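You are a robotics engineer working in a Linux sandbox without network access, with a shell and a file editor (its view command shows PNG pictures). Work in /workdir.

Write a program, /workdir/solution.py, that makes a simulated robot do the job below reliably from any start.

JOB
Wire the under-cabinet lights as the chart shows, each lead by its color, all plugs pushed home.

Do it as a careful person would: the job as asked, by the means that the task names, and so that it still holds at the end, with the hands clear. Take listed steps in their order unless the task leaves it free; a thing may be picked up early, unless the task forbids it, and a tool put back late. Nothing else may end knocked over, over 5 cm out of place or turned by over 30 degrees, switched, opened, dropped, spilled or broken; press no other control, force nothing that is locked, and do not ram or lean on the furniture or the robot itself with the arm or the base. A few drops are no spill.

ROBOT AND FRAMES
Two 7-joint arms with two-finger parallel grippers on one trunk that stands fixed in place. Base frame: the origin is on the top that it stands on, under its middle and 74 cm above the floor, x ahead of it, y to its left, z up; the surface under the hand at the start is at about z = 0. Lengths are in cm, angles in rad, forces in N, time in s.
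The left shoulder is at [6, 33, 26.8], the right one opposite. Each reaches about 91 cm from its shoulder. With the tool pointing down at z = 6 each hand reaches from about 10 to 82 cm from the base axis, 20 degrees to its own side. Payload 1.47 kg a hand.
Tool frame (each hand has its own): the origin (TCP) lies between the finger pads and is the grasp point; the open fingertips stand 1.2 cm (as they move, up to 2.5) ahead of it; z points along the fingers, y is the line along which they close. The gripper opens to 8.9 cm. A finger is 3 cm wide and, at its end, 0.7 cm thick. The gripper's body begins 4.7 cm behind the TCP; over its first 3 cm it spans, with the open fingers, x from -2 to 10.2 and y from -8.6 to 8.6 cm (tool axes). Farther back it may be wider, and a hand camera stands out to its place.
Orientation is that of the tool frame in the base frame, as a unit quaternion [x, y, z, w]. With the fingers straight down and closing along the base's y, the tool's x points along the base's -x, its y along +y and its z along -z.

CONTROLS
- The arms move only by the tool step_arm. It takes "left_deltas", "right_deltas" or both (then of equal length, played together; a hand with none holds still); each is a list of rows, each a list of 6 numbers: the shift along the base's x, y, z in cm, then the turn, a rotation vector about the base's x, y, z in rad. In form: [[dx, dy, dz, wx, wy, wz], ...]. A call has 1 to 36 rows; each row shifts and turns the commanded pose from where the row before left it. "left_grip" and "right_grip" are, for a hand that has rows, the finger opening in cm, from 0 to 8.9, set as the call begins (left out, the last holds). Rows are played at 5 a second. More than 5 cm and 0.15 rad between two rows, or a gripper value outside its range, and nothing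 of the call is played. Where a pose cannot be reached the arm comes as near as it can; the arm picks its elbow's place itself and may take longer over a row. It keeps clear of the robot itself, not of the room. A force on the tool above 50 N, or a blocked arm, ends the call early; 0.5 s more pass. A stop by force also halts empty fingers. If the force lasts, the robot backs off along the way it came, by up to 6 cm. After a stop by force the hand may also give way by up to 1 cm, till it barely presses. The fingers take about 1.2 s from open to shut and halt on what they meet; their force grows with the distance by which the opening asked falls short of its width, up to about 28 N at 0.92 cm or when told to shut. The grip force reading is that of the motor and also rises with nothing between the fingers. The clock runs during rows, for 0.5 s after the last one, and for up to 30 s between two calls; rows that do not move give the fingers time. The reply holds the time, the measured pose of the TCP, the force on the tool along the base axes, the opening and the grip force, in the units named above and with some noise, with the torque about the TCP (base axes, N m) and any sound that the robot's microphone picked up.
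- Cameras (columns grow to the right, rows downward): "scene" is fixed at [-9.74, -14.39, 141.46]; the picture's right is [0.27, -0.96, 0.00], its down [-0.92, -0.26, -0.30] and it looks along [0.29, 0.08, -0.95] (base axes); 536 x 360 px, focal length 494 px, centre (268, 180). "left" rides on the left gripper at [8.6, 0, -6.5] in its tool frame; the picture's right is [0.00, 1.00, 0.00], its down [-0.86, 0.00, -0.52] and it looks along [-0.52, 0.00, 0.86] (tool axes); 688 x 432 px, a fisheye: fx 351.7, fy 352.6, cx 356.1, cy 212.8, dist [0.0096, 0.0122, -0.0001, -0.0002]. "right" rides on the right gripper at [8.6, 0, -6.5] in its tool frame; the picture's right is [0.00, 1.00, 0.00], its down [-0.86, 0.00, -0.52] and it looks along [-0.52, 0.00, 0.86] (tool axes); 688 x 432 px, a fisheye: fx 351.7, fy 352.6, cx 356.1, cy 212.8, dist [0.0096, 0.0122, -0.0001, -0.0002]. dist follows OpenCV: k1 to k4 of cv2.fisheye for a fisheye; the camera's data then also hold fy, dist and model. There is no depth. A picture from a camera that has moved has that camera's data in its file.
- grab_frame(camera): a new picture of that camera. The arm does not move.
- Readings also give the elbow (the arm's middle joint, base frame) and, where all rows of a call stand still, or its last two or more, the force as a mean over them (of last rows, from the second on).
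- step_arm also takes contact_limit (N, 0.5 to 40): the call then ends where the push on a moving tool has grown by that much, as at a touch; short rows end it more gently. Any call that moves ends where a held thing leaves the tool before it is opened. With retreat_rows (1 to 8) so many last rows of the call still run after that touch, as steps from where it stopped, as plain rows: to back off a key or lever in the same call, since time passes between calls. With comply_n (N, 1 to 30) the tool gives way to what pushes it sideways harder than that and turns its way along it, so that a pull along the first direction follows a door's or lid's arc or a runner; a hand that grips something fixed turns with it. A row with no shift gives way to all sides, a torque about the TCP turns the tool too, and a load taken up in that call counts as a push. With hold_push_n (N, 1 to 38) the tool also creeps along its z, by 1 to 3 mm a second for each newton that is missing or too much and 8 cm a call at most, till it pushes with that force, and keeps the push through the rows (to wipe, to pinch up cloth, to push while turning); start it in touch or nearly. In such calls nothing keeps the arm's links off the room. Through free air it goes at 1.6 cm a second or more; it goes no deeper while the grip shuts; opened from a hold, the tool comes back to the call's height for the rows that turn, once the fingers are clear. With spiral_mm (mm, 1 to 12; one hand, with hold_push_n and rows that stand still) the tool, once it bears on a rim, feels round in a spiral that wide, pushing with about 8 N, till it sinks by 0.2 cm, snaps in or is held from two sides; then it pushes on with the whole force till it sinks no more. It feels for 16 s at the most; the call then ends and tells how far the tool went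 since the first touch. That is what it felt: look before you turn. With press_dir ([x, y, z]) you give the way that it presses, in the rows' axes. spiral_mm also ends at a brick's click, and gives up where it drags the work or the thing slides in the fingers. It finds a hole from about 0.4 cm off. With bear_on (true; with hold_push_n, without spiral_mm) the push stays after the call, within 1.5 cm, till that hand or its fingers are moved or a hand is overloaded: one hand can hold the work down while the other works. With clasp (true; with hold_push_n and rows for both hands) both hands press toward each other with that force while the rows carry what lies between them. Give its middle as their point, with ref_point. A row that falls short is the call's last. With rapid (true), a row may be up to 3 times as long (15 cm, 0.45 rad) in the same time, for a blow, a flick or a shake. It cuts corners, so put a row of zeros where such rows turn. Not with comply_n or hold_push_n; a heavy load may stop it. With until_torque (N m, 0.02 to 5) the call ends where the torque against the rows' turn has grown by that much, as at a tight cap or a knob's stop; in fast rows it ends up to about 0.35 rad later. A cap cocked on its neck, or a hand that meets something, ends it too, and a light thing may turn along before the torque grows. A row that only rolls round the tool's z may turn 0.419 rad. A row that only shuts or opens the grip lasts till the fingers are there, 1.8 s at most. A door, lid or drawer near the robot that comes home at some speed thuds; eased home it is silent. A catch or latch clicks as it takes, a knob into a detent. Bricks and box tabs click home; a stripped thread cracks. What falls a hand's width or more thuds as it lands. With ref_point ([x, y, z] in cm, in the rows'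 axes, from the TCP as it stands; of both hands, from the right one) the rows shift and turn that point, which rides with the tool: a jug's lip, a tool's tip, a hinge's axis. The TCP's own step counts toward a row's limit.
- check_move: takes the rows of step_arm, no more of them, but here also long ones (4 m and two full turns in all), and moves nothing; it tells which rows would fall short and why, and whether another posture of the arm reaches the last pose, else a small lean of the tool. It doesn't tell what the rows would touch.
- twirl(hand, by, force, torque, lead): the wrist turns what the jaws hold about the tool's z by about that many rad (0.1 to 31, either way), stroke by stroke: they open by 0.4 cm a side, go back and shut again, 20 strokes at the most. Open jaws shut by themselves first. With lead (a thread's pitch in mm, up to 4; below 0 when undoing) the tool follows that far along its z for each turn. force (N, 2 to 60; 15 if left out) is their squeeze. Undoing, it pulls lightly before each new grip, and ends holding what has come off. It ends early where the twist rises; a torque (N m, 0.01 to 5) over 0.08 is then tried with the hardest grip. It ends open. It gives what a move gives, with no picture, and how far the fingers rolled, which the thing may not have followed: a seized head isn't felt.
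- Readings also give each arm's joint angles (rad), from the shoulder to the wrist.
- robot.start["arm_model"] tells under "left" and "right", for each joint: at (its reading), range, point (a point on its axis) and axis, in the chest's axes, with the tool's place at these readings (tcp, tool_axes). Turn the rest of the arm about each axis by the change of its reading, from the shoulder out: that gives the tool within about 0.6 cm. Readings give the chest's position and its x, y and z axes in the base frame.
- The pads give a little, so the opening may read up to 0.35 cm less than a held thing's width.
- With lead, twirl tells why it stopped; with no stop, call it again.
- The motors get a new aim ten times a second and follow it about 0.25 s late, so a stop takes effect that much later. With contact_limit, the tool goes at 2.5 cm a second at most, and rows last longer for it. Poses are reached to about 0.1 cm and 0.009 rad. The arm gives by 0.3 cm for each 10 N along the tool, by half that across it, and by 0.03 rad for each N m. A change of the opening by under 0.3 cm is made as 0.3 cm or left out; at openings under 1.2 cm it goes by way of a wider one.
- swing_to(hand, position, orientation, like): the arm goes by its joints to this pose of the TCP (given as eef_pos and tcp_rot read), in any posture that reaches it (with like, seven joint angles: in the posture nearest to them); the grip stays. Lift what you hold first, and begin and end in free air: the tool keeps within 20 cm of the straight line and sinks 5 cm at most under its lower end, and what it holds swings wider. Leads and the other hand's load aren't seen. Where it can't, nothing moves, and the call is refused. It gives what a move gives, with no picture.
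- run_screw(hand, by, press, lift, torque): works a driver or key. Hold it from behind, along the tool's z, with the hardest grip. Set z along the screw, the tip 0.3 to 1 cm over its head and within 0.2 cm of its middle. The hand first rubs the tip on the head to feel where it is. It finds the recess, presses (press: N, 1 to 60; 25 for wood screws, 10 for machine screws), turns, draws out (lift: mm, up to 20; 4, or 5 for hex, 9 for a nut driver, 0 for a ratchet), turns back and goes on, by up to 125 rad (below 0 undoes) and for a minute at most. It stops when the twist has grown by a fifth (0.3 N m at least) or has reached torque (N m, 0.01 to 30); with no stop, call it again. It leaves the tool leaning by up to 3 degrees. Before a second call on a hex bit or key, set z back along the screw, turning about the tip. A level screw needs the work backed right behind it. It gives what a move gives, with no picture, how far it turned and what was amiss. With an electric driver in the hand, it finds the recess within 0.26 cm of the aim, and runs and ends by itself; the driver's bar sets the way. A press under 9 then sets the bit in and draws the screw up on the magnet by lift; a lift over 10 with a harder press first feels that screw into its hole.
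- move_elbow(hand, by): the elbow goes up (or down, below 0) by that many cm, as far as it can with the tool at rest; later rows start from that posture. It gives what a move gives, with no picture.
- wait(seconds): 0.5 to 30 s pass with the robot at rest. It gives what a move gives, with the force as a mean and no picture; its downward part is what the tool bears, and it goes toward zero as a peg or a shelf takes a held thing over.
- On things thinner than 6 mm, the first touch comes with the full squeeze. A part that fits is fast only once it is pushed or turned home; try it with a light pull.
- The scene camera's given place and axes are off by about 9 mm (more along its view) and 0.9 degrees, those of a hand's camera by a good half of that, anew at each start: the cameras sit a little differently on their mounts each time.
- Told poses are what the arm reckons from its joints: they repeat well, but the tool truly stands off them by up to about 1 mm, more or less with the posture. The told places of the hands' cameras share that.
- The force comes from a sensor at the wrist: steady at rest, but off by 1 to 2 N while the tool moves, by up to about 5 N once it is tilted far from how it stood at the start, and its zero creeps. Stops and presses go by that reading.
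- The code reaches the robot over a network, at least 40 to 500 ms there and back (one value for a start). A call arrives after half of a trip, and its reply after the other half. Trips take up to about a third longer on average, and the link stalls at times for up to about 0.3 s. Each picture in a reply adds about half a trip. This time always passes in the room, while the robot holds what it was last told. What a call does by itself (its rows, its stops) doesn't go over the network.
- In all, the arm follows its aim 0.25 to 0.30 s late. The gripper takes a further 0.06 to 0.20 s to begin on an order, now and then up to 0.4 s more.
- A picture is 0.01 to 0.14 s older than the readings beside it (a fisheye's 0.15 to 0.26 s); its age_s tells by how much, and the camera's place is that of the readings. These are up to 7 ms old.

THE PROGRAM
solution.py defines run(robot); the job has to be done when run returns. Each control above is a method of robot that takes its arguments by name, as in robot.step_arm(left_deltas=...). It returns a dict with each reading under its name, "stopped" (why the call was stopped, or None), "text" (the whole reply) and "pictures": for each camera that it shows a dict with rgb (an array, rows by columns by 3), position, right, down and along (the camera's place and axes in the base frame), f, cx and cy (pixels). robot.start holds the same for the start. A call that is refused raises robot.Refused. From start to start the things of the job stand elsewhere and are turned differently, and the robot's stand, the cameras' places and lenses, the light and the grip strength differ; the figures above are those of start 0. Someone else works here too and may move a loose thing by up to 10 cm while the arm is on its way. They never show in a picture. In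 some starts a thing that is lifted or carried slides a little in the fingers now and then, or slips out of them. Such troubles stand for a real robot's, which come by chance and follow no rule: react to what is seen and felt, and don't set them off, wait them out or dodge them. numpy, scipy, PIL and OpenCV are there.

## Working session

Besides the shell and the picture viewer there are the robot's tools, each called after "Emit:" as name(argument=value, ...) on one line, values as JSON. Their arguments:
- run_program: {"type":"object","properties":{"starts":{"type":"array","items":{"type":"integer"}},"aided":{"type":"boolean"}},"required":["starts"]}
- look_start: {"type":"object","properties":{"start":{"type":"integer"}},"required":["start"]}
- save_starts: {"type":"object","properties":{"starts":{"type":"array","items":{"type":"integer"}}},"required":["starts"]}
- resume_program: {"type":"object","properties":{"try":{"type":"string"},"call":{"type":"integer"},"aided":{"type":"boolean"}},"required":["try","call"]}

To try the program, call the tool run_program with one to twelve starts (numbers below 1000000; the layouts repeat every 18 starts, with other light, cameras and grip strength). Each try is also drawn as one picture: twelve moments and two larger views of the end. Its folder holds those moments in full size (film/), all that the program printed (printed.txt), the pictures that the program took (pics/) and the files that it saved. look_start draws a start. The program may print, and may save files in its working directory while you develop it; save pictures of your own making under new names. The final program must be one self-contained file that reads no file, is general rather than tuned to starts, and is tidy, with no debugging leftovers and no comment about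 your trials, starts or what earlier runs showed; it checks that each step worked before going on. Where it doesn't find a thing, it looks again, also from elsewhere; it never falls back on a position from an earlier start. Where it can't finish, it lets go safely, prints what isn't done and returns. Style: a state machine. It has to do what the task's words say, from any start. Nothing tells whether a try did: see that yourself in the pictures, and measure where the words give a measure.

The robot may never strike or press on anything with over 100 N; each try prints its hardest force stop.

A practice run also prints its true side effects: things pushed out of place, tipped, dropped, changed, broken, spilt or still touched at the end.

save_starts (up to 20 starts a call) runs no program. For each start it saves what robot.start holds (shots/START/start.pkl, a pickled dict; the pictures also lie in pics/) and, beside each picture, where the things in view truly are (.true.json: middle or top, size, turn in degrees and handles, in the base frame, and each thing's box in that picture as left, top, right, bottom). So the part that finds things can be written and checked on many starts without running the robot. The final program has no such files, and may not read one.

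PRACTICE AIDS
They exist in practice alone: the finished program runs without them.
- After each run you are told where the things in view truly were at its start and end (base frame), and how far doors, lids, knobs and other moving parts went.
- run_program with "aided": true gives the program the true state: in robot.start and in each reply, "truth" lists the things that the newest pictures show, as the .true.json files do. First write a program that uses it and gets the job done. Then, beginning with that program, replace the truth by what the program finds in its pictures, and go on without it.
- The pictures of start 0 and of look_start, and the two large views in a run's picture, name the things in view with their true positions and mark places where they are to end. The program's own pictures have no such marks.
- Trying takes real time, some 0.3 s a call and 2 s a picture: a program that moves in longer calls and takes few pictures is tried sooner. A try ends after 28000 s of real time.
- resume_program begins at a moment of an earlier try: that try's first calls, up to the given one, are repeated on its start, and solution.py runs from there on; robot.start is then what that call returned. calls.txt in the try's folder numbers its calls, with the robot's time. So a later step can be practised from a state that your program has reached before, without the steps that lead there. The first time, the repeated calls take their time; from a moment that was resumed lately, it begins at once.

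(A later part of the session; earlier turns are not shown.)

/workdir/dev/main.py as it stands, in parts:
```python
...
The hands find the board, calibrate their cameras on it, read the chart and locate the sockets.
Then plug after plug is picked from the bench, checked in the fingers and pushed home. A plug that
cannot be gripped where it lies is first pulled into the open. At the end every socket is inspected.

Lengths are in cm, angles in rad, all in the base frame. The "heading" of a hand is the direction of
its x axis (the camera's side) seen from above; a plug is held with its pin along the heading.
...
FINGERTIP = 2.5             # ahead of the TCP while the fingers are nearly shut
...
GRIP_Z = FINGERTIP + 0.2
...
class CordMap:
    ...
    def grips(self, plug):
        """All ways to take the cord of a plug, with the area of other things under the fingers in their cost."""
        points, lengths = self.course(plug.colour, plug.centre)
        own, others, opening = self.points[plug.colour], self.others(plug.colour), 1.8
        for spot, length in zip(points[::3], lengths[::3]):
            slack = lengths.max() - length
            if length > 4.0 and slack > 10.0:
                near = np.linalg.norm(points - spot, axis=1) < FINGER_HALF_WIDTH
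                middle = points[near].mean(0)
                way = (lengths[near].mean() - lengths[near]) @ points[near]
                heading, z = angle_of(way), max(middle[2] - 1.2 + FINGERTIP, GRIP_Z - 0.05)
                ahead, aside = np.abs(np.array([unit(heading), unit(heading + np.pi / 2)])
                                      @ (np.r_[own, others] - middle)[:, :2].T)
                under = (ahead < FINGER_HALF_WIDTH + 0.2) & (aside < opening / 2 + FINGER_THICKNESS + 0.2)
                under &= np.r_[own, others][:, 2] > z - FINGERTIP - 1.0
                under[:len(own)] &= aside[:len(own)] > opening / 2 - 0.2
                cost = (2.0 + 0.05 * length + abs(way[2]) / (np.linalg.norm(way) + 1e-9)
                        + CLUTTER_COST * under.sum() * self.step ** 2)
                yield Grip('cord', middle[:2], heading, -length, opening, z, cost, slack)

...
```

```bash
cd /workdir; sed -n 900,1400p dev/main.py
```

```text
    return np.clip(2 * share - (0.8 if colour == 'blue' else 0.1), 0, 1)


def find_hold(view, colour, expected):
    """How a plug sits in the fingers, by the edges along its outline. None if no plug of this colour shows there."""
    image = cv2.GaussianBlur(np.sqrt(view.rgb.astype(np.float32)), (0, 0), 0.7)
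    share = colour_share(view, colour, view.tool.pos + view.tool.rot.apply(expected.centre))
    points, normals, weights, sides = held_outline(view.gap > 1.45)

    def step_across(layer, holds, width):
        along, aside, up = np.concatenate([points - width * normals, points + width * normals]).T
        x, y, z, dip = holds.T[..., None]
        local = np.dstack([x + along * np.cos(dip) + up * np.sin(dip), y + aside,
                           z + along * np.sin(dip) - up * np.cos(dip)])
        pixels = view.project(view.tool.pos + local @ view.tool.rot.as_matrix().T).astype(np.float32)
        return np.subtract(*np.split(cv2.remap(layer, pixels, None, cv2.INTER_LINEAR), 2, axis=1))

    sight = (expected.centre - view.tool.rot.inv().apply(view.eye - view.tool.pos))[[0, 2]]
    x, z = sight / np.linalg.norm(sight)
    ways = np.array([[z, 0, -x, 0], [0, 1, 0, 0], [x, 0, z, 0], [0, 0, 0, 1]])    # across the sight line and along it
    best = likely = np.r_[expected.centre, expected.dip]
    for spans, steps in (((1.2, 0.06, 1.2, 0.525), (0.05, 0.12, 0.3, 0.075)),
                         ((0.06, 0.09, 0.4, 0.1), (0.02, 0.03, 0.08, 0.02)),
                         ((0.03, 0.02, 0.2, 0.05), (0.01, 0.02, 0.04, 0.01))):
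        shifts = product(*(np.arange(-span, span + step / 2, step) for span, step in zip(spans, steps)))
        holds = best + np.array(list(shifts)) @ ways
        sharpness = np.linalg.norm(step_across(image, holds, 0.05), axis=-1) ** 0.7 @ weights
        agreement = step_across(share, holds, 0.14) @ (weights * sides)
        index = np.argmax(sharpness + 2.5 * agreement - 0.4 * np.abs(holds - likely)[:, 2:].sum(1))
        best = holds[index]
    return Hold(best[:3] * [1, 0, 1], best[3]) if agreement[index] > HOLD_SCORE else None


# ---------------------------------------------------------------- the job

class Wiring:
    """The state machine. Each state does one step, checks it, and returns the next state."""

    def __init__(self, robot):
        self.rig = Rig(robot)
        self.board = None
        self.colours = None         # what the chart asks for, socket by socket
        self.sockets = []
        self.rounds = 0
        self.misses = 0             # surveys in a row that led to no grip
        self.loose = {}             # for each open socket, its plug as last seen
        self.failures = []          # where grips went wrong
        self.doubtful = []          # sockets whose plugs are to be pressed again
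        self.hand = self.plug = self.socket = self.grip = self.hold = None
        self.holding = False
        self.pushes = 0
        self.trouble = None

    def run(self):
        state = self.get_ready
        while state is not None:
            try:
                state = state()
            except self.rig.robot.Refused as refusal:
                self.trouble = f'a move was refused ({refusal})'
                state = None if state == self.finish else self.finish
        self.report()

    def give_up(self, trouble):
        self.trouble = trouble
        return self.finish

    def report(self):
        missing = [f'{socket.colour} in socket {number}' for number, socket in enumerate(self.sockets, 1)
                   if not socket.snapped]
        if self.sockets and not missing:
            print(f'All {len(self.sockets)} plugs are home.')
        else:
            print(f'Not done: {", ".join(missing) or "no lead is plugged in"}; {self.trouble}.')

    # -------- helpers

    @staticmethod
    def parked(hand):
        return Pose(np.array([30.0, 56.0 * SIDE[hand], 26.0]), 0.0)

    def reach(self, hand, pose):
        """Go to a pose in free air, or as near as the arm gets, with the other hand out of the way."""
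        goals = {hand: pose}
        other = OTHER_HAND[hand]
        if not self.rig.is_at(other, self.parked(other), 2.0):
            goals[other] = self.parked(other)
        self.rig.move(goals)

    def look_from(self, hand, pose):
        self.reach(hand, pose)
        return self.rig.look(hand)

    def look_with_both(self, target, spread, away, heading, tilt):
        aside = spread * np.r_[unit(heading + np.pi / 2), 0.0]
        goals = {hand: camera_on(target + side * aside, away, heading, tilt) for hand, side in SIDE.items()}
        if not self.rig.move(goals, tolerance=1.0):
            for hand, goal in goals.items():
                if not self.rig.is_at(hand, goal, 1.0):
                    self.rig.swing(hand, goal)
        return [self.rig.look(hand) for hand in SIDE]

    def look_forward(self, hand, target, away, tilt):
        """A picture of target from the robot's side, as square to the board as the wrist allows."""
        for turn in np.arange(np.pi, 2.0, -0.1):
            pose = camera_on(target, away, self.board.heading - SIDE[hand] * turn, tilt)
            if 0 < -SIDE[hand] * pose.twist(hand) < WRIST_RANGE:
                break
        return self.look_from(hand, pose)

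    def overview(self, variant):
        """Both hands' pictures of the bench before the board; the variants look from different places."""
        back, spread, away = ((14, 17, 33), (20, 25, 36), (10, 12, 30), (24, 15, 42))[variant % 4]
        return self.look_with_both(self.board.point(-back, 0.0, 0.0), spread, away, self.board.heading, 0.34)

    def bench_map(self, view, centre, half, step, z=PLUG_RADIUS, without=None):
        solids = [prism(self.board.outline(), 0.0, self.sockets[0].pos[2] + 1.6)]
        solids += [prism(socket.plug_outline(), socket.pos[2] - 0.8, socket.pos[2] + 0.7)
                   for socket in self.sockets if socket.filled and socket is not without]
        return BenchMap(view, centre, half, step, z, solids)

    def wide_map(self, view, y, half_width):
        """The map of the bench from the arms' feet to the board."""
        near, far = 9.0, self.board.middle[0] + 4
        return self.bench_map(view, ((near + far) / 2, y), ((far - near) / 2, half_width), 0.1)

    def open_sockets(self, colour):
        return [socket for socket in self.sockets if socket.colour == colour and not socket.filled]

    def hover(self, hand, point, heading, height):
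        """The pose that shows point ahead of the fingers, raised where it would crowd the shoulder."""
        for height in height + np.arange(12):
            spot = point + (0.32 * height - CAMERA_MOUNT[0]) * unit(heading)
            pose = Pose(np.r_[spot, height + CAMERA_MOUNT[2]], heading)
            if distance(pose.pos + WRIST_LENGTH * UP, np.r_[SHOULDER[hand], SHOULDER_Z]) > REACH[0]:
                break
        return pose

    def crowding(self, grip):
        """The area by which the knuckles would reach over the board, or over a seated plug and its stiff cord."""
        knuckles = rectangle(grip.point, grip.heading, -FINGER_HALF_WIDTH, FINGER_HALF_WIDTH,
                             grip.opening / 2 + KNUCKLE_THICKNESS).astype(np.float32)
        raised = [self.board.outline()] + [socket.plug_outline(2.7) for socket in self.sockets if socket.filled]
        return sum(cv2.intersectConvexConvex(knuckles, outline.astype(np.float32))[0] for outline in raised)

    def best_grip(self, plug, socket, hands):
        """The cheapest (hand, grip) for a plug, or None. Only a hand that reaches the socket has firm grips."""
        options = []
        for grip, hand in product(plug.map.grips(plug), hands):
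            cost = grip.cost + 3.0 * self.crowding(grip)
            cost += 0.7 * sum(distance(grip.point, spot) < 1.0 for spot in self.failures) ** 2
            cost += 0.003 * sum(abs(distance(p, SHOULDER[hand]) - 38) for p in (grip.point, socket.pos[:2]))
            kind = 'body' if grip.kind == 'firm' else grip.kind
            if can_reach(hand, grip.point, grip.heading):
                if can_reach(hand, socket.plug_centre(), socket.heading):
                    options.append((hand, replace(grip, cost=cost)))
                else:
                    options.append((hand, replace(grip, kind=kind, cost=cost + 1.0)))
            elif can_reach(hand, grip.point, grip.heading + np.pi):
                options.append((hand, replace(grip, kind=kind, flip=np.pi, cost=cost + 1.2)))
        return min(options, key=lambda option: option[1].cost, default=None)

    def covering(self, plug, socket):
        """The cost of the other loose plugs that this plug and its cord would come to lie over once it is home."""
        path = [socket.plug_centre(), socket.plug_centre() - 7 * unit(socket.heading),
                plug.centre - 14 * unit(plug.heading)]
        return sum(max(weight * np.clip((4.5 - distance_to_segment(other.centre, a, b)) / 2.5, 0, 1)
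                       for weight, a, b in zip((1.5, 0.6), path, path[1:]))
                   for its_socket, other in self.loose.items() if its_socket is not socket)

    def choose(self, pairs):
        """Settle on the plug that is easiest to take and whose cord will cover the fewest others; whether any is."""
        plans = []
        for socket, plug in pairs:
            option = self.best_grip(plug, socket, SIDE)
            if option is not None:
                cost = option[1].cost + 0.01 * distance(plug.centre, socket.pos[:2])
                plans.append((cost + self.covering(plug, socket), plug, socket, *option))
        if plans:
            _, self.plug, self.socket, self.hand, self.grip = min(plans, key=lambda plan: plan[0])
        return bool(plans)

    def free_place(self, start):
        """The pose in which to leave the held lead: plug in the open, facing the board. None if there is none."""
        grip, room = self.grip, self.plug.map.room(self.plug)
        anchors = [socket.pos[:2] for socket in self.sockets if socket.colour == self.plug.colour and socket.filled]
        ideal = self.socket.pos[:2] - 10 * unit(self.board.heading)
        takers = [hand for hand in SIDE if can_reach(hand, self.socket.plug_centre(), self.socket.heading)]
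        places = []
        for travel, course in product(np.arange(0, 15 - min(grip.along, 0), 1.5), np.arange(24) * np.pi / 12):
            point = start + travel * unit(course)
            headings, doubt = self.board.heading + np.array([0.0, 0.8, -0.8, 1.6, -1.6]), 0.0
            if grip.kind == 'cord':     # the plug trails behind the fingers once it is drawn far enough
                headings = [course + np.pi]
                doubt = (abs(wrap(course + np.pi - grip.heading)) + 0.4 * max(-grip.along - travel, 0)
                         + max(2.0 - room(point), 0) + 2.0 * max(self.board.depth(point) + 9.0, 0))
            for heading in headings:
                centre = point - grip.along * unit(heading)
                if (can_reach(self.hand, point, heading + grip.flip) and self.board.depth(centre) < -5.5
                        and all(distance(point, anchor) < grip.slack for anchor in anchors)):
                    clear = room(centre + np.linspace(PIN_TIP, -6.7, 10)[:, None] * unit(heading))
                    merit = (min(clear[:6].min(), 3.0) + min(clear.min(), 0.7) - 0.04 * distance(centre, ideal)
                             - 0.03 * travel - doubt - 0.4 * abs(wrap(heading - self.board.heading))
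                             - 0.5 * sum(distance(point, spot) < 2.0 for spot in self.failures)
                             + 2.0 * any(can_reach(hand, centre - 2 * unit(heading), heading) for hand in takers))
                    places.append((merit, Pose(np.r_[point, GRIP_Z], heading + grip.flip)))
        return max(places, key=lambda place: place[0], default=(0, None))[1]

    def holds_plug(self):
        return 1.0 < self.rig.gap(self.hand) < 1.8

    def close_on(self, pose):
        """Lower the open fingers to this pose and shut them; whether they hold what they were meant to."""
        self.rig.set_grip(self.hand, self.grip.opening)
        if self.rig.settle(self.hand, pose.at_height(pose.pos[2] + 3.8)) and self.rig.feel(self.hand, pose, 0.4):
            self.rig.set_grip(self.hand, 0.0)
            self.holding = 0.15 < self.rig.gap(self.hand) < 1.0 if self.grip.kind == 'cord' else self.holds_plug()
        return self.holding

    def held_colour(self, view):
        centre = view.tool.pos + view.tool.rot.apply(self.hold.centre)
        bench = self.bench_map(view, centre[:2], (7, 7), 0.1, centre[2])
        body = bench.draw([rectangle(centre[:2], view.tool.heading, -1.0, 1.0, 0.4)])
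        return max(bench.masks, key=lambda colour: bench.masks[colour][body].sum())

    def before_socket(self, gap):
        """The pose that holds the tip of the pin so far before the socket."""
        tip = self.socket.pos + np.r_[-gap * unit(self.socket.heading), AIM_HIGH]
        return self.hold.pose(tip, self.socket.heading)

    def draw_back(self):
        """Draw the held plug straight away from its socket; whether it came clear."""
        self.rig.move({self.hand: self.rig.pose(self.hand).advanced(-2.5)}, PULL_FORCE, 0.25)
        return self.board.depth(self.rig.pose(self.hand).pos) < self.board.depth(self.before_socket(0.3).pos)

    def let_go(self):
        """Open the fingers and draw them out gently, giving way to a cord that hangs on them."""
        self.rig.set_grip(self.hand, max(self.rig.gap(self.hand) + 1.2, self.grip.opening))
        self.holding = False
        pose = self.rig.pose(self.hand)
        self.rig.feel(self.hand, pose.at_height(pose.pos[2] + 2.5))
        self.rig.set_grip(self.hand, 4.5)
        for _ in range(4):
            if self.rig.feel(self.hand, self.rig.pose(self.hand).at_height(CARRY_Z + 3)):
                break
            pose, tug = self.rig.pose(self.hand), self.rig.force(self.hand)
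            self.rig.feel(self.hand, replace(pose, pos=pose.pos + np.r_[1.5 * unit(angle_of(tug)), 0.0]))

    def looks_home(self, view, socket):
        """Whether a plug of the right colour shows at the socket, with its body ending where it does when home."""
        bench = self.bench_map(view, socket.plug_centre(), (8, 8), 0.05, socket.pos[2] + 0.5, without=socket)
        along, aside = np.meshgrid([0.0, -0.3, -0.6, -0.9, -BODY_HALF - 0.35], np.arange(-0.9, 0.91, 0.05))
        points = socket.plug_centre() + np.dstack([along, aside]) @ [unit(socket.heading + a) for a in (0, np.pi / 2)]
        *body, sleeve = 0.05 * bench.lookup(bench.masks[socket.colour].astype(np.float32), points).sum(0)
        return min(body) > PLUG_RADIUS and 0.2 < sleeve < 0.75 * max(body)

    # -------- states: getting to know the work

    def get_ready(self):
        for hand in SIDE:
            self.rig.set_grip(hand, WIDE_OPEN)
        arrived = [self.rig.swing(hand, self.parked(hand)) for hand in SIDE]
        for hand, there in zip(SIDE, arrived):
            if not there and not self.rig.swing(hand, self.parked(hand)):
                return self.give_up(f'the {hand} arm is blocked')
        return self.locate_board

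    def locate_board(self):
        for x, spread, away in ((31, 22, 46), (38, 18, 44), (25, 26, 48)):
            self.board = find_board(self.look_with_both(np.array([x, 0.0, 0.0]), spread, away, 0.0, 0.2))
            if self.board is not None:
                return self.calibrate_cameras
        return self.give_up('the board is not to be seen')

    def calibrate_cameras(self):
        for (hand, side), left in product(SIDE.items(), (18, 8, 26)):
            if self.rig.mounts.get(hand) is None:
                anchor = self.board.point(0.0, side * left, 3.0)
                views = [self.look_from(hand, camera_on(anchor, away, self.board.heading - side * turn, tilt,
                                                        side * roll))
                         for away, turn, tilt, roll in CALIBRATION_VIEWS]
                self.rig.mounts[hand] = calibrate(views, anchor)
        if any(mount is None for mount in self.rig.mounts.values()):
            return self.give_up('the cameras could not be calibrated')
        return self.study_chart

    def study_chart(self):
        hand = 'left' if self.board.middle[1] < 0 else 'right'
        for left, z, away in ((0, 14, 38), (0, 17, 32), (-5, 12, 42), (5, 18, 42)):
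            view = self.look_forward(hand, self.board.point(25.0, SIDE[hand] * left, z), away, 1.1)
            self.colours = read_chart(view, self.board)
            if self.colours is not None:
                return self.locate_sockets
        return self.give_up('the chart could not be read')

    def locate_sockets(self):
        views = []
        for away, tilt, offset in ((18, 1.0, 0.0), (15, 0.95, 0.04), (21, 1.1, -0.04)):
            for (hand, side), share in product(SIDE.items(), (0.03, 0.16, 0.29, 0.42)):
                target = self.board.point(0.0, side * (share + offset) * self.board.length, 3.5)
                views.append(self.look_forward(hand, target, away, tilt))
            front = find_front(views, self.board)
            holes = front and find_holes(views, *front, len(self.colours))
            if holes:
                self.board = front[0]
                self.sockets = [Socket(hole, self.board.heading, colour) for hole, colour in zip(holes, self.colours)]
                return self.survey
        return self.give_up('the sockets that the chart shows were not found')

    # -------- states: one plug

    def survey(self):
        """Find the loose plugs and choose the next one."""
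        if self.rig.popped or all(socket.filled for socket in self.sockets):
            return self.inspect
        self.rounds += 1
        if self.rounds > MAX_ROUNDS or self.misses > MAX_MISSES:
            return self.give_up('the plugs that are left could not be found or taken')
        maps = [self.wide_map(view, view.eye[1], 42) for view in self.overview(self.misses)]
        self.misses += 1
        self.loose = {}
        for colour in dict.fromkeys(socket.colour for socket in self.sockets if not socket.filled):
            sockets = self.open_sockets(colour)
            plugs = distinct(plug for bench in maps for plug in bench.find_plugs(colour)
                             if abs(self.board.left(plug.centre)) < self.board.length / 2 + 17)[:len(sockets)]
            if len(plugs) < len(sockets):
                sockets = [min(sockets, key=lambda s: distance(s.pos[:2], plug.centre)) for plug in plugs]
            self.loose.update(zip(sockets, sorted(plugs, key=lambda plug: -self.board.left(plug.centre))))
        if self.choose(self.loose.items()) and self.grip.cost < POOR_GRIP:
            return self.approach
        return self.survey if self.misses < 2 else self.map_cords

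    def map_cords(self):
        """With the plugs hidden or hemmed in, see whether one is better drawn out by its cord."""
        cords = CordMap([self.wide_map(view, self.board.middle[1], self.board.length / 2 + 17)
                         for variant in (1, 2, 3) for view in self.overview(variant)])
        seen = {socket: plug.centre for socket, plug in self.loose.items()}
        ends = []
        for socket, mate in permutations(self.sockets, 2):
            if socket.colour == mate.colour and not socket.filled:
                end = seen[socket] if socket in seen else cords.far_end(socket.colour, seen.get(mate, mate.pos[:2]))
                ends.append((socket, Plug(socket.colour, end, socket.heading, 0.0, cords)))
        if not self.choose([*self.loose.items(), *ends]):
            return self.survey
        if self.grip.kind != 'cord':
            return self.approach
        self.reach(self.hand, self.grip.pose().at_height(CARRY_Z + 7))
        return self.grasp

    def approach(self):
        """Look at the plug from close by, following it if it has moved, and settle the grip."""
        plug = self.plug
        for _ in range(3):
            point = (plug.centre + self.grip.point) / 2
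            height = 16 + distance(plug.centre, self.grip.point)
            view = self.look_from(self.hand, self.hover(self.hand, point, self.grip.pose().heading, height))
            sightings = self.bench_map(view, point, (12, 12), 0.06).find_plugs(plug.colour)
            seen = min(sightings, key=lambda sighting: distance(sighting.centre, plug.centre), default=None)
            option = seen and distance(seen.centre, plug.centre) < 3 and self.best_grip(seen, self.socket, [self.hand])
            if not option:
                break
            if option[1].cost > max(POOR_GRIP, self.grip.cost + 1.0):
                self.loose[self.socket] = seen
                return self.map_cords
            self.grip = option[1]
            if distance(seen.centre, plug.centre) < 1.2 and abs(wrap(seen.heading - plug.heading)) < 0.5:
                return self.grasp
            plug = seen
        self.failures.append(self.grip.point)
        return self.survey

    def grasp(self):
        if not self.close_on(self.grip.pose()):
            self.failures.append(self.grip.point)
            self.let_go()
            return self.survey
        self.hold, self.pushes, self.misses = self.grip.hold(), 0, 0
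        return self.carry if self.grip.kind == 'firm' else self.pull_clear

    def carry(self):
        """Bring the plug before its socket and see how it sits in the fingers."""
        if all(self.rig.haul(self.hand, pose.at_height(CARRY_Z)) and self.holds_plug()
               for pose in (self.rig.pose(self.hand), self.before_socket(3.0))):
            view = self.rig.look(self.hand)
            self.hold = find_hold(view, self.plug.colour, self.grip.hold())
            if self.hold and self.hold.fit_for_pushing() and self.held_colour(view) == self.socket.colour:
                return self.push_home
        self.failures.append(self.grip.point)
        return self.put_down

    def push_home(self):
        """Push until the plug snaps in; if it does not, draw it back and look at it again."""
        self.pushes += 1
        if not (self.rig.feel(self.hand, self.before_socket(2.5))
                and self.rig.settle(self.hand, self.before_socket(0.45)) and self.holds_plug()):
            return self.put_down
        push = self.rig.feel_for_hole if self.pushes == 3 else self.rig.push
        push(self.hand, self.socket.heading)
        self.socket.snapped = self.rig.heard('snap')
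        if not self.socket.snapped and self.draw_back() and self.holds_plug():
            return self.carry if self.pushes < 3 else self.put_down
        self.socket.filled, self.socket.jolts, self.socket.presses = True, self.rig.jolts, 0
        self.let_go()
        return self.survey if self.socket.snapped else self.press

    def pull_clear(self):
        """Draw the plug lengthwise from under whatever lies on it."""
        pose = self.rig.pose(self.hand)
        away = np.sign(self.grip.along) * 3.0 * unit(self.grip.heading)
        if self.board.depth(pose.pos[:2] + away) < -3.0:
            self.rig.haul(self.hand, replace(pose, pos=pose.pos + np.r_[away, 0.3]))
        return self.put_down

    def put_down(self):
        """Lay the plug in a free place, to be taken afresh."""
        if self.rig.gap(self.hand) > 0.15:
            pose = self.rig.pose(self.hand)
            if self.board.depth(pose.pos) > -5.5:
                back = (self.board.depth(pose.pos) + 5.5) * np.r_[unit(self.board.heading), 0.0]
                self.rig.feel(self.hand, replace(pose, pos=pose.pos - back))
            pose = self.rig.pose(self.hand)
            place, height = self.free_place(pose.pos[:2]), max(pose.pos[2], CARRY_Z - 1.5)
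            if place is None:
                self.failures.append(self.grip.point)
            elif not all(self.rig.haul(self.hand, goal.at_height(height)) for goal in (pose, place)):
                self.failures += [self.grip.point, place.pos[:2]]
            self.rig.feel(self.hand, self.rig.pose(self.hand).at_height(min(self.grip.z, HIGH_GRIP_Z) + 0.1), 0.4)
        self.let_go()
        return self.survey

    # -------- states: the end

    def inspect(self):
        """Find the plugs that do not look home and, once all are in, those that a jolt may have loosened."""
        self.rounds += 1
        if self.rounds > 2 * MAX_ROUNDS:
            return self.give_up('the plugs keep coming out')
        if self.rig.popped:
            self.rig.popped = False
            for socket in self.sockets:
                socket.presses = 0
        views = self.overview(2)
        complete = all(socket.filled for socket in self.sockets)
        for socket in self.sockets:
            if socket.filled and socket.presses < 2:
                view = min(views, key=lambda view: distance(view.eye, socket.pos))
                loosened = complete and (socket.jolts < self.rig.jolts or not socket.snapped)
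                if loosened or not self.looks_home(view, socket):
                    self.doubtful.append(socket)
        if self.doubtful:
            return self.next_doubtful
        if not complete:
            return self.survey
        return self.finish if all(socket.snapped for socket in self.sockets) else self.give_up('it does not snap in')

    def next_doubtful(self):
        if not self.doubtful:
            return self.inspect
        self.socket = self.doubtful.pop(0)
        self.hand = min(SIDE, key=lambda hand: distance(SHOULDER[hand], self.socket.pos[:2]))
        return self.press

    def press(self):
        """Take a plug where it stands in its socket and push it home; a socket that holds none is open again."""
        socket = self.socket
        socket.presses += 1
        self.grip = Grip('firm', socket.plug_centre() - 1.3 * unit(socket.heading), socket.heading, -1.3, OPENING,
                         socket.pos[2] + FINGERTIP - 0.4, 0.0)
        self.reach(self.hand, self.grip.pose().at_height(CARRY_Z + 3))
        if self.close_on(self.grip.pose()):
            self.rig.push(self.hand, socket.heading)
            socket.snapped |= self.rig.heard('snap')
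            socket.jolts = self.rig.jolts
        elif self.rig.gap(self.hand) < 1.0:
            socket.filled = socket.snapped = False
        self.let_go()
        return self.next_doubtful

    def finish(self):
        if self.holding:
            self.rig.feel(self.hand, self.rig.pose(self.hand).at_height(self.grip.z + 0.1), 0.4)
            self.let_go()
        self.rig.move({hand: self.parked(hand) for hand in SIDE})
        return None


def run(robot):
    Wiring(robot).run()
```

```bash
cd /workdir; python - <<'EOF'
s=open('dev/main.py').read()
a="if length > 4.0 and slack > 10.0:"
assert s.count(a)==1
s=s.replace(a,"if length > 5.5 and slack > 10.0:")
a="max(middle[2] - 1.2 + FINGERTIP, GRIP_Z - 0.05)"
assert s.count(a)==1
s=s.replace(a,"max(middle[2] - 1.2 + FINGERTIP, GRIP_Z)")
a='''Then plug after plug is picked from the bench, checked in the fingers and pushed home. A plug that
cannot be gripped where it lies is first pulled into the open. At the end every socket is inspected.
'''
b='''Then plug after plug is picked from the bench, checked in the fingers and pushed home. A plug that
cannot be gripped where it lies is first pulled into the open, by its cord if need be. At the end
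every socket is inspected, and each plug that a later move may have loosened is pressed again.
'''
assert s.count(a)==1
s=s.replace(a,b)
open('dev/main.py','w').write(s)
EOF
awk 'length>120' dev/main.py; python -m pyflakes dev/main.py 2>&1 | head
python - <<'EOF'
import re,ast
s=open('/workdir/dev/main.py').read()
t=ast.parse(s)
names=set()
for n in ast.walk(t):
    if isinstance(n,(ast.FunctionDef,ast.ClassDef)): names.add(n.name)
for n in t.body:
    if isinstance(n,ast.Assign):
        for x in n.targets:
            if isinstance(x,ast.Name): names.add(x.id)
    if isinstance(n,(ast.Import,ast.ImportFrom)):
        for a in n.names: names.add(a.asname or a.name)
for n in sorted(names):
    c=len(re.findall(r'\b'+n+r'\b',s))
    if c<2: print('unused',n)
EOF
grep -n -i -E "trial|start [0-9]|run [0-9]|debug|todo|open\(|truth" dev/main.py
cp dev/main.py dev/main_v025.py; cp dev/main.py solution.py; python -c "import solution"
```

```text
python3.13: No module named pyflakes
```

Emit:
run_program(starts=[300,301,302,303,304,305,306,307,308,309,310,311])

```text
start 300: the program ran to its end; ended at 816 s after 377 calls; force stops 0; side effects: none; picture: runs/025_start300/film.png
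truly, at the start (base frame, cm): yellow lead middle [23.8, 35.8, 0.3]; yellow plug middle [35.0, 32.4, 0.6], turned -122.0 degrees; yellow plug middle [31.9, 27.3, 0.6], turned -122.0 degrees; black lead middle [20.2, 7.3, 0.6]; black plug middle [28.4, 15.9, 0.6], turned -57.0 degrees; black plug middle [31.4, 10.6, 0.7], turned -59.0 degrees; red lead middle [26.3, 5.9, 0.4]; red plug middle [37.8, 3.6, 0.6], turned -115.0 degrees; red plug middle [35.3, -1.8, 0.6], turned -116.0 degrees; blue lead middle [18.7, -6.7, 0.3]; blue plug middle [30.5, -6.0, 0.6], turned -101.0 degrees; blue plug middle [29.3, -11.9, 0.6], turned -101.0 degrees; green lead middle [25.7, -25.0, 0.3]; green plug middle [37.2, -22.7, 0.6], turned -94.0 degrees; green plug middle [36.9, -28.7, 0.6], turned -94.0 degrees; wiring chart middle [70.9, 2.0, 13.3], turned -90.0 degrees
truly, at the end (base frame, cm): yellow lead middle [31.6, 22.5, 1.8]; yellow plug middle [41.1, 34.5, 3.2], turned -90.0 degrees; yellow plug middle [41.1, 10.1, 3.2], turned -90.0 degrees; black lead middle [30.4, 17.1, 1.6]; black plug middle [41.1, 24.5, 3.2], turned -90.0 degrees; black plug middle [41.1, 14.3, 3.2], turned -90.0 degrees; red lead middle [30.6, -3.5, 2.5]; red plug middle [41.1, 1.7, 3.3], turned -90.0 degrees; red plug middle [41.1, -8.0, 3.1], turned -90.0 degrees; blue lead middle [31.3, -5.5, 1.5]; blue plug middle [41.1, 5.9, 3.2], turned -90.0 degrees; blue plug middle [41.1, -16.9, 3.2], turned -90.0 degrees; green lead middle [29.9, -25.7, 1.6]; green plug middle [41.1, -21.1, 3.2], turned -89.0 degrees; green plug middle [41.1, -30.5, 3.2], turned -90.0 degrees; bumper holder middle [17.0, 87.2, 0.8], turned 0.0 degrees
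All 10 plugs are home.

start 301: the program ran to its end; ended at 890 s after 390 calls; force stops 0; side effects: none; picture: runs/025_start301/film.png
truly, at the start (base frame, cm): yellow lead middle [22.6, 18.2, 0.3]; yellow plug middle [32.2, 24.9, 0.6], turned -70.0 degrees; yellow plug middle [34.3, 19.3, 0.6], turned -70.0 degrees; black lead middle [25.9, 6.6, 0.3]; black plug middle [36.8, 11.1, 0.6], turned -83.0 degrees; black plug middle [37.6, 5.1, 0.6], turned -83.0 degrees; red lead middle [23.6, -8.5, 0.4]; red plug middle [32.3, -0.1, 0.6], turned -60.0 degrees; red plug middle [34.5, -5.0, 0.6], turned -59.0 degrees; blue lead middle [24.4, -18.5, 0.5]; blue plug middle [36.0, -18.9, 0.6], turned -105.0 degrees; blue plug middle [34.6, -24.7, 0.6], turned -106.0 degrees; green lead middle [23.7, -37.4, 0.3]; green plug middle [34.2, -32.0, 0.6], turned -78.0 degrees; green plug middle [35.5, -37.9, 0.6], turned -78.0 degrees; wiring chart middle [70.9, -3.0, 13.3], turned -90.0 degrees
truly, at the end (base frame, cm): yellow lead middle [31.9, 16.3, 2.1]; yellow plug middle [41.1, 29.5, 3.2], turned -90.0 degrees; yellow plug middle [41.1, 5.1, 3.2], turned -90.0 degrees; black lead middle [30.0, 14.5, 1.5]; black plug middle [41.1, 19.5, 3.2], turned -90.0 degrees; black plug middle [41.1, 9.3, 3.2], turned -90.0 degrees; red lead middle [31.7, -5.4, 1.7]; red plug middle [41.1, -3.3, 3.2], turned -90.0 degrees; red plug middle [41.1, -13.0, 3.2], turned -90.0 degrees; blue lead middle [31.3, -10.5, 2.1]; blue plug middle [41.1, 0.9, 3.2], turned -90.0 degrees; blue plug middle [41.1, -21.9, 3.2], turned -90.0 degrees; green lead middle [29.9, -30.6, 1.6]; green plug middle [41.1, -26.1, 3.2], turned -90.0 degrees; green plug middle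 [41.1, -35.5, 3.2], turned -91.0 degrees; bumper holder middle [17.0, 82.2, 0.8], turned 0.0 degrees
All 10 plugs are home.

start 302: the program ran to its end; ended at 934 s after 345 calls; force stops 0; side effects: none; picture: runs/025_start302/film.png
truly, at the start (base frame, cm): yellow lead middle [25.2, 34.4, 0.3]; yellow plug middle [32.6, 43.6, 0.6], turned -53.0 degrees; yellow plug middle [36.2, 38.8, 0.6], turned -53.0 degrees; black lead middle [21.2, 16.8, 0.4]; black plug middle [29.8, 24.7, 0.6], turned -60.0 degrees; black plug middle [32.7, 19.6, 0.6], turned -64.0 degrees; red lead middle [20.7, 10.3, 0.3]; red plug middle [32.0, 12.2, 0.6], turned -96.0 degrees; red plug middle [32.2, 6.5, 0.6], turned -95.0 degrees; blue lead middle [22.6, -0.7, 0.3]; blue plug middle [34.0, 2.2, 0.6], turned -91.0 degrees; blue plug middle [34.0, -3.8, 0.6], turned -91.0 degrees; green lead middle [12.4, -10.3, 0.3]; green plug middle [24.2, -10.0, 0.6], turned -104.0 degrees; green plug middle [22.8, -15.9, 0.6], turned -104.0 degrees; wiring chart middle [71.2, 14.2, 13.3], turned -89.0 degrees
truly, at the end (base frame, cm): yellow lead middle [31.5, 32.3, 1.9]; yellow plug middle [41.1, 44.5, 3.2], turned -90.0 degrees; yellow plug middle [41.1, 20.1, 3.2], turned -90.0 degrees; black lead middle [30.0, 29.6, 1.4]; black plug middle [41.1, 34.5, 3.2], turned -90.0 degrees; black plug middle [41.1, 24.3, 3.2], turned -90.0 degrees; red lead middle [29.9, 7.4, 1.5]; red plug middle [41.1, 11.7, 3.2], turned -90.0 degrees; red plug middle [41.1, 2.0, 3.2], turned -90.0 degrees; blue lead middle [31.2, 4.5, 1.9]; blue plug middle [41.1, 15.9, 3.2], turned -90.0 degrees; blue plug middle [41.1, -6.9, 3.2], turned -90.0 degrees; green lead middle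 [29.9, -15.7, 1.7]; green plug middle [41.1, -11.1, 3.2], turned -89.0 degrees; green plug middle [41.1, -20.5, 3.3], turned -90.0 degrees
All 10 plugs are home.

start 303: the program ran to its end; ended at 885 s after 348 calls; force stops 0; side effects: none; picture: runs/025_start303/film.png
truly, at the start (base frame, cm): yellow lead middle [22.0, 16.5, 0.3]; yellow plug middle [29.9, 25.2, 0.6], turned -55.0 degrees; yellow plug middle [33.3, 20.3, 0.6], turned -56.0 degrees; black lead middle [19.2, 7.7, 0.4]; black plug middle [28.5, 14.8, 0.6], turned -66.0 degrees; black plug middle [30.9, 9.4, 0.6], turned -69.0 degrees; red lead middle [26.2, -8.9, 0.3]; red plug middle [36.9, -3.8, 0.6], turned -79.0 degrees; red plug middle [38.0, -9.7, 0.6], turned -79.0 degrees; blue lead middle [26.3, -27.5, 0.4]; blue plug middle [35.0, -19.2, 0.6], turned -59.0 degrees; blue plug middle [37.5, -24.7, 0.6], turned -61.0 degrees; green lead middle [22.6, -33.2, 0.3]; green plug middle [33.9, -35.4, 0.6], turned -115.0 degrees; green plug middle [32.3, -40.1, 0.6], turned -113.0 degrees; wiring chart middle [71.4, -1.8, 13.3], turned -90.0 degrees
truly, at the end (base frame, cm): yellow lead middle [31.5, 17.4, 1.9]; yellow plug middle [41.1, 29.5, 3.2], turned -90.0 degrees; yellow plug middle [41.1, 5.1, 3.2], turned -90.0 degrees; black lead middle [30.0, 14.0, 1.4]; black plug middle [41.1, 19.5, 3.2], turned -90.0 degrees; black plug middle [41.1, 9.3, 3.2], turned -90.0 degrees; red lead middle [29.9, -8.3, 1.5]; red plug middle [41.1, -3.3, 3.2], turned -90.0 degrees; red plug middle [41.1, -13.0, 3.2], turned -90.0 degrees; blue lead middle [31.2, -10.5, 1.9]; blue plug middle [41.1, 0.9, 3.2], turned -90.0 degrees; blue plug middle [41.1, -21.9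, 3.2], turned -90.0 degrees; green lead middle [29.9, -30.9, 1.6]; green plug middle [41.1, -26.1, 3.2], turned -90.0 degrees; green plug middle [41.1, -35.5, 3.2], turned -90.0 degrees; bumper holder middle [17.0, 82.2, 0.8], turned 0.0 degrees
All 10 plugs are home.

start 304: the program ran to its end; ended at 870 s after 363 calls; force stops 0; side effects: none; picture: runs/025_start304/film.png
truly, at the start (base frame, cm): yellow lead middle [12.0, 14.3, 0.3]; yellow plug middle [22.8, 19.1, 0.6], turned -81.0 degrees; yellow plug middle [23.8, 13.2, 0.7], turned -81.0 degrees; black lead middle [26.2, 13.3, 0.3]; black plug middle [37.2, 17.4, 0.6], turned -84.0 degrees; black plug middle [37.8, 11.5, 0.6], turned -84.0 degrees; red lead middle [23.7, -0.7, 0.3]; red plug middle [35.4, -2.5, 0.6], turned -113.0 degrees; red plug middle [33.0, -8.0, 0.6], turned -113.0 degrees; blue lead middle [23.1, -18.0, 0.3]; blue plug middle [34.3, -21.8, 0.6], turned -123.0 degrees; blue plug middle [31.0, -26.8, 0.6], turned -123.0 degrees; green lead middle [17.3, -42.7, 0.3]; green plug middle [26.6, -35.5, 0.6], turned -67.0 degrees; green plug middle [28.9, -41.0, 0.6], turned -67.0 degrees; downlight box middle [72.0, -55.0, 3.8], turned -98.0 degrees
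truly, at the end (base frame, cm): yellow lead middle [31.5, 12.3, 1.9]; yellow plug middle [41.1, 24.5, 3.2], turned -90.0 degrees; yellow plug middle [41.1, 0.1, 3.2], turned -89.0 degrees; black lead middle [30.0, 9.1, 1.5]; black plug middle [41.1, 14.5, 3.2], turned -90.0 degrees; black plug middle [41.1, 4.3, 3.2], turned -90.0 degrees; red lead middle [29.9, -13.3, 1.5]; red plug middle [41.1, -8.3, 3.2], turned -90.0 degrees; red plug middle [41.1, -18.0, 3.2], turned -90.0 degrees; blue lead middle [31.2, -15.5, 1.9]; blue plug middle [41.1, -4.1, 3.2], turned -90.0 degrees; blue plug middle [41.1, -26.9, 3.2], turned -90.0 degrees; green lead middle [29.9, -35.9, 1.7]; green plug middle [41.1, -31.1, 3.3], turned -90.0 degrees; green plug middle [41.1, -40.5, 3.2], turned -90.0 degrees; bumper holder middle [17.0, 77.2, 0.8], turned 0.0 degrees
All 10 plugs are home.

start 305: the program ran to its end; ended at 952 s after 391 calls; force stops 0; side effects: none; picture: runs/025_start305/film.png
truly, at the start (base frame, cm): yellow lead middle [26.1, 33.5, 0.3]; yellow plug middle [37.6, 36.3, 0.6], turned -91.0 degrees; yellow plug middle [37.5, 30.3, 0.6], turned -91.0 degrees; black lead middle [25.6, 13.0, 0.3]; black plug middle [36.8, 16.6, 0.6], turned -87.0 degrees; black plug middle [37.1, 10.6, 0.6], turned -87.0 degrees; red lead middle [25.3, 0.5, 0.5]; red plug middle [35.3, 6.7, 0.6], turned -73.0 degrees; red plug middle [37.0, 1.3, 0.7], turned -73.0 degrees; blue lead middle [25.9, -1.9, 0.4]; blue plug middle [37.1, -5.0, 0.6], turned -117.0 degrees; blue plug middle [34.4, -10.3, 0.6], turned -122.0 degrees; green lead middle [26.9, -35.9, 0.3]; green plug middle [37.6, -31.1, 0.6], turned -81.0 degrees; green plug middle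 [38.6, -37.0, 0.6], turned -81.0 degrees; wiring chart middle [70.9, 2.0, 13.3], turned -90.0 degrees
truly, at the end (base frame, cm): yellow lead middle [31.5, 22.3, 2.0]; yellow plug middle [41.1, 34.5, 3.2], turned -90.0 degrees; yellow plug middle [41.1, 10.1, 3.2], turned -90.0 degrees; black lead middle [30.0, 19.5, 1.5]; black plug middle [41.1, 24.5, 3.2], turned -90.0 degrees; black plug middle [41.1, 14.3, 3.2], turned -90.0 degrees; red lead middle [29.9, -3.3, 1.5]; red plug middle [41.1, 1.7, 3.2], turned -89.0 degrees; red plug middle [41.1, -8.0, 3.2], turned -90.0 degrees; blue lead middle [32.2, -5.6, 2.7]; blue plug middle [41.1, 5.9, 3.3], turned -90.0 degrees; blue plug middle [41.1, -16.9, 3.2], turned -90.0 degrees; green lead middle [29.9, -26.0, 1.6]; green plug middle [41.1, -21.1, 3.2], turned -90.0 degrees; green plug middle [41.1, -30.5, 3.2], turned -90.0 degrees; bumper holder middle [17.0, 87.2, 0.8], turned 0.0 degrees
All 10 plugs are home.

start 306: the program ran to its end; ended at 914 s after 342 calls; force stops 0; side effects: none; picture: runs/025_start306/film.png
truly, at the start (base frame, cm): yellow lead middle [18.8, 20.0, 0.3]; yellow plug middle [30.6, 20.7, 0.6], turned -101.0 degrees; yellow plug middle [29.4, 14.8, 0.6], turned -101.0 degrees; black lead middle [14.0, -2.3, 0.3]; black plug middle [25.7, -0.5, 0.6], turned -96.0 degrees; black plug middle [25.1, -6.4, 0.6], turned -96.0 degrees; red lead middle [23.0, -10.3, 0.3]; red plug middle [34.7, -9.1, 0.6], turned -99.0 degrees; red plug middle [33.8, -15.0, 0.6], turned -99.0 degrees; blue lead middle [19.9, -21.6, 0.3]; blue plug middle [31.7, -20.3, 0.6], turned -98.0 degrees; blue plug middle [30.8, -26.2, 0.6], turned -98.0 degrees; green lead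 middle [26.6, -37.7, 0.3]; green plug middle [37.6, -33.5, 0.6], turned -84.0 degrees; green plug middle [38.3, -39.5, 0.6], turned -84.0 degrees; downlight box middle [72.0, -55.0, 3.8], turned -98.0 degrees
truly, at the end (base frame, cm): yellow lead middle [31.6, 12.2, 1.6]; yellow plug middle [41.1, 24.5, 3.2], turned -90.0 degrees; yellow plug middle [41.1, 0.1, 3.2], turned -89.0 degrees; black lead middle [29.9, 9.5, 1.6]; black plug middle [41.1, 14.5, 3.2], turned -90.0 degrees; black plug middle [41.1, 4.3, 3.2], turned -90.0 degrees; red lead middle [29.9, -13.6, 1.5]; red plug middle [41.1, -8.3, 3.2], turned -90.0 degrees; red plug middle [41.1, -18.0, 3.2], turned -90.0 degrees; blue lead middle [31.2, -15.4, 1.9]; blue plug middle [41.1, -4.1, 3.2], turned -90.0 degrees; blue plug middle [41.1, -26.9, 3.2], turned -90.0 degrees; green lead middle [29.9, -35.7, 1.6]; green plug middle [41.1, -31.1, 3.2], turned -90.0 degrees; green plug middle [41.1, -40.4, 3.2], turned -92.0 degrees; bumper holder middle [17.0, 77.2, 0.8], turned 0.0 degrees
All 10 plugs are home.

start 307: the program ran to its end; ended at 1043 s after 457 calls; force stops 0; side effects: none; picture: runs/025_start307/film.png
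truly, at the start (base frame, cm): yellow lead middle [26.1, 24.9, 0.3]; yellow plug middle [36.2, 30.9, 0.6], turned -74.0 degrees; yellow plug middle [37.9, 25.2, 0.6], turned -74.0 degrees; black lead middle [18.4, 15.4, 0.3]; black plug middle [30.1, 17.0, 0.6], turned -97.0 degrees; black plug middle [29.3, 11.1, 0.6], turned -97.0 degrees; red lead middle [23.6, -2.7, 0.4]; red plug middle [32.0, 5.3, 0.6], turned -64.0 degrees; red plug middle [35.3, 0.2, 0.7], turned -62.0 degrees; blue lead middle [25.6, -3.9, 0.4]; blue plug middle [37.3, -5.0, 0.6], turned -109.0 degrees; blue plug middle [35.3, -10.6, 0.6], turned -110.0 degrees; green lead middle [20.7, -14.9, 0.3]; green plug middle [31.6, -18.9, 0.6], turned -119.0 degrees; green plug middle [28.5, -23.9, 0.6], turned -127.0 degrees; wiring chart middle [71.6, 3.7, 13.3], turned -90.0 degrees
truly, at the end (base frame, cm): yellow lead middle [31.5, 22.3, 1.9]; yellow plug middle [41.1, 34.5, 3.3], turned -89.0 degrees; yellow plug middle [41.1, 10.1, 3.1], turned -90.0 degrees; black lead middle [30.0, 19.2, 1.5]; black plug middle [41.1, 24.5, 3.2], turned -90.0 degrees; black plug middle [41.1, 14.3, 3.2], turned -90.0 degrees; red lead middle [29.6, -1.6, 0.6]; red plug middle [31.6, 9.6, 0.6], turned -21.0 degrees; red plug middle [34.5, 8.9, 0.8], turned -21.0 degrees; blue lead middle [31.4, -5.6, 1.5]; blue plug middle [41.1, 5.9, 3.2], turned -89.0 degrees; blue plug middle [41.1, -16.9, 3.3], turned -90.0 degrees; green lead middle [29.9, -25.6, 1.8]; green plug middle [41.1, -21.1, 3.2], turned -90.0 degrees; green plug middle [41.1, -30.5, 3.3], turned -90.0 degrees
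Not done: red in socket 6, red in socket 7; the plugs that are left could not be found or taken.

start 308: the program ran to its end; ended at 949 s after 392 calls; force stops 0; side effects: none; picture: runs/025_start308/film.png
truly, at the start (base frame, cm): yellow lead middle [18.3, 20.0, 0.4]; yellow plug middle [30.0, 20.4, 0.6], turned -102.0 degrees; yellow plug middle [28.8, 14.6, 0.6], turned -102.0 degrees; black lead middle [26.1, 16.0, 0.3]; black plug middle [37.8, 16.6, 0.6], turned -102.0 degrees; black plug middle [36.6, 10.8, 0.6], turned -102.0 degrees; red lead middle [20.8, -5.4, 0.3]; red plug middle [31.0, 0.5, 0.6], turned -74.0 degrees; red plug middle [32.6, -5.3, 0.6], turned -74.0 degrees; blue lead middle [26.0, -23.5, 0.3]; blue plug middle [36.7, -18.5, 0.6], turned -80.0 degrees; blue plug middle [37.7, -24.4, 0.6], turned -80.0 degrees; green lead middle [23.8, -41.9, 0.3]; green plug middle [35.2, -38.9, 0.6], turned -90.0 degrees; green plug middle [35.1, -44.9, 0.6], turned -90.0 degrees; wiring chart middle [71.6, -10.4, 13.3], turned -89.0 degrees
truly, at the end (base frame, cm): yellow lead middle [31.5, 12.3, 2.0]; yellow plug middle [41.1, 24.5, 3.2], turned -90.0 degrees; yellow plug middle [41.1, 0.1, 3.2], turned -90.0 degrees; black lead middle [30.0, 9.3, 1.5]; black plug middle [41.1, 14.5, 3.2], turned -90.0 degrees; black plug middle [41.1, 4.3, 3.2], turned -90.0 degrees; red lead middle [36.1, -18.7, 2.0]; red plug middle [41.1, -8.3, 3.2], turned -90.0 degrees; red plug middle [41.1, -18.0, 3.3], turned -91.0 degrees; blue lead middle [33.9, -17.5, 2.2]; blue plug middle [41.1, -4.1, 3.1], turned -89.0 degrees; blue plug middle [41.1, -26.9, 3.2], turned -90.0 degrees; green lead middle [29.9, -35.7,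 1.6]; green plug middle [41.1, -31.1, 3.2], turned -90.0 degrees; green plug middle [41.1, -40.5, 3.2], turned -90.0 degrees; bumper holder middle [17.0, 77.2, 0.8], turned 0.0 degrees
All 10 plugs are home.

start 309: the program ran to its end; ended at 818 s after 345 calls; force stops 0; side effects: none; picture: runs/025_start309/film.png
truly, at the start (base frame, cm): yellow lead middle [24.3, 28.2, 0.3]; yellow plug middle [34.1, 34.9, 0.6], turned -70.0 degrees; yellow plug middle [36.1, 29.2, 0.6], turned -70.0 degrees; black lead middle [15.6, 9.7, 0.3]; black plug middle [26.5, 15.6, 0.6], turned -70.0 degrees; black plug middle [26.6, 10.0, 0.6], turned -70.0 degrees; red lead middle [20.5, 2.6, 0.4]; red plug middle [32.5, 2.9, 0.6], turned -97.0 degrees; red plug middle [30.7, -2.7, 0.6], turned -105.0 degrees; blue lead middle [24.5, -8.0, 0.3]; blue plug middle [36.2, -8.5, 0.6], turned -108.0 degrees; blue plug middle [34.4, -14.3, 0.6], turned -108.0 degrees; green lead middle [25.9, -25.4, 0.3]; green plug middle [36.9, -21.4, 0.6], turned -85.0 degrees; green plug middle [37.5, -27.4, 0.6], turned -85.0 degrees; wiring chart middle [70.9, 2.0, 13.3], turned -90.0 degrees
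truly, at the end (base frame, cm): yellow lead middle [31.5, 22.2, 1.7]; yellow plug middle [41.1, 34.5, 3.2], turned -90.0 degrees; yellow plug middle [41.1, 10.1, 3.2], turned -90.0 degrees; black lead middle [31.1, 15.7, 1.5]; black plug middle [41.1, 24.5, 3.2], turned -90.0 degrees; black plug middle [41.1, 14.3, 3.2], turned -90.0 degrees; red lead middle [32.1, 1.9, 1.7]; red plug middle [41.1, 1.7, 3.2], turned -90.0 degrees; red plug middle [41.1, -8.0, 3.2], turned -90.0 degrees; blue lead middle [31.2, -5.6, 1.7]; blue plug middle [41.1, 5.9, 3.2], turned -90.0 degrees; blue plug middle [41.1, -16.9, 3.2], turned -90.0 degrees; green lead middle [29.9, -25.6, 1.6]; green plug middle [41.1, -21.1, 3.2], turned -90.0 degrees; green plug middle [41.1, -30.5, 3.2], turned -90.0 degrees; bumper holder middle [17.0, 87.2, 0.8], turned 0.0 degrees
All 10 plugs are home.

start 310: the program ran to its end; ended at 194 s after 86 calls; force stops 0; side effects: none; picture: runs/025_start310/film.png
truly, at the start (base frame, cm): yellow lead middle [23.0, 38.3, 0.3]; yellow plug middle [34.7, 36.4, 0.6], turned -114.0 degrees; yellow plug middle [32.2, 30.9, 0.6], turned -114.0 degrees; black lead middle [25.5, 15.2, 0.3]; black plug middle [37.0, 17.4, 0.6], turned -94.0 degrees; black plug middle [36.6, 11.5, 0.6], turned -94.0 degrees; red lead middle [21.5, -5.6, 0.3]; red plug middle [31.8, 0.2, 0.6], turned -75.0 degrees; red plug middle [33.3, -5.7, 0.6], turned -75.0 degrees; blue lead middle [25.3, -13.0, 0.4]; blue plug middle [36.7, -15.9, 0.6], turned -118.0 degrees; blue plug middle [33.9, -21.2, 0.6], turned -119.0 degrees; green lead middle [17.8, -23.6, 0.3]; green plug middle [29.3, -26.1, 0.6], turned -117.0 degrees; green plug middle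 [26.5, -31.4, 0.6], turned -117.0 degrees; wiring chart middle [70.9, 2.0, 13.3], turned -90.0 degrees
truly, at the end (base frame, cm): yellow lead middle [23.0, 38.3, 0.3]; yellow plug middle [34.7, 36.4, 0.6], turned -114.0 degrees; yellow plug middle [32.2, 30.9, 0.6], turned -114.0 degrees; black lead middle [25.5, 15.2, 0.3]; black plug middle [37.0, 17.4, 0.6], turned -94.0 degrees; black plug middle [36.6, 11.5, 0.6], turned -94.0 degrees; red lead middle [21.5, -5.6, 0.3]; red plug middle [31.8, 0.2, 0.6], turned -75.0 degrees; red plug middle [33.3, -5.7, 0.6], turned -75.0 degrees; blue lead middle [25.3, -13.0, 0.4]; blue plug middle [36.7, -15.9, 0.6], turned -118.0 degrees; blue plug middle [33.9, -21.2, 0.6], turned -119.0 degrees; green lead middle [17.8, -23.6, 0.3]; green plug middle [29.3, -26.1, 0.6], turned -117.0 degrees; green plug middle [26.5, -31.4, 0.6], turned -117.0 degrees
Not done: no lead is plugged in; the sockets that the chart shows were not found.

start 311: the program ran to its end; ended at 784 s after 347 calls; force stops 0; side effects: none; picture: runs/025_start311/film.png
truly, at the start (base frame, cm): yellow lead middle [23.4, 47.4, 0.3]; yellow plug middle [35.2, 47.4, 0.6], turned -105.0 degrees; yellow plug middle [33.6, 41.6, 0.6], turned -105.0 degrees; black lead middle [15.1, 19.5, 0.3]; black plug middle [26.3, 22.9, 0.6], turned -88.0 degrees; black plug middle [26.5, 16.9, 0.6], turned -88.0 degrees; red lead middle [23.8, 3.4, 0.4]; red plug middle [31.3, 12.3, 0.6], turned -55.0 degrees; red plug middle [35.0, 7.5, 0.6], turned -54.0 degrees; blue lead middle [22.9, 1.0, 0.5]; blue plug middle [35.1, 3.3, 0.7], turned -91.0 degrees; blue plug middle [33.4, -2.8, 0.6], turned -91.0 degrees; green lead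 middle [16.1, -12.1, 0.3]; green plug middle [27.8, -10.4, 0.6], turned -97.0 degrees; green plug middle [27.1, -16.4, 0.6], turned -97.0 degrees; wiring chart middle [70.9, 12.0, 13.3], turned -90.0 degrees
truly, at the end (base frame, cm): yellow lead middle [31.5, 32.4, 1.9]; yellow plug middle [41.1, 44.5, 3.2], turned -90.0 degrees; yellow plug middle [41.1, 20.1, 3.2], turned -91.0 degrees; black lead middle [30.0, 29.4, 1.5]; black plug middle [41.1, 34.5, 3.2], turned -90.0 degrees; black plug middle [41.1, 24.3, 3.2], turned -91.0 degrees; red lead middle [29.9, 7.2, 1.6]; red plug middle [41.1, 11.7, 3.2], turned -90.0 degrees; red plug middle [41.1, 2.0, 3.3], turned -90.0 degrees; blue lead middle [31.2, 4.5, 1.7]; blue plug middle [41.1, 15.9, 3.2], turned -90.0 degrees; blue plug middle [41.1, -6.9, 3.2], turned -90.0 degrees; green lead middle [29.9, -15.7, 1.7]; green plug middle [41.1, -11.1, 3.2], turned -90.0 degrees; green plug middle [41.1, -20.5, 3.2], turned -90.0 degrees
All 10 plugs are home.
```

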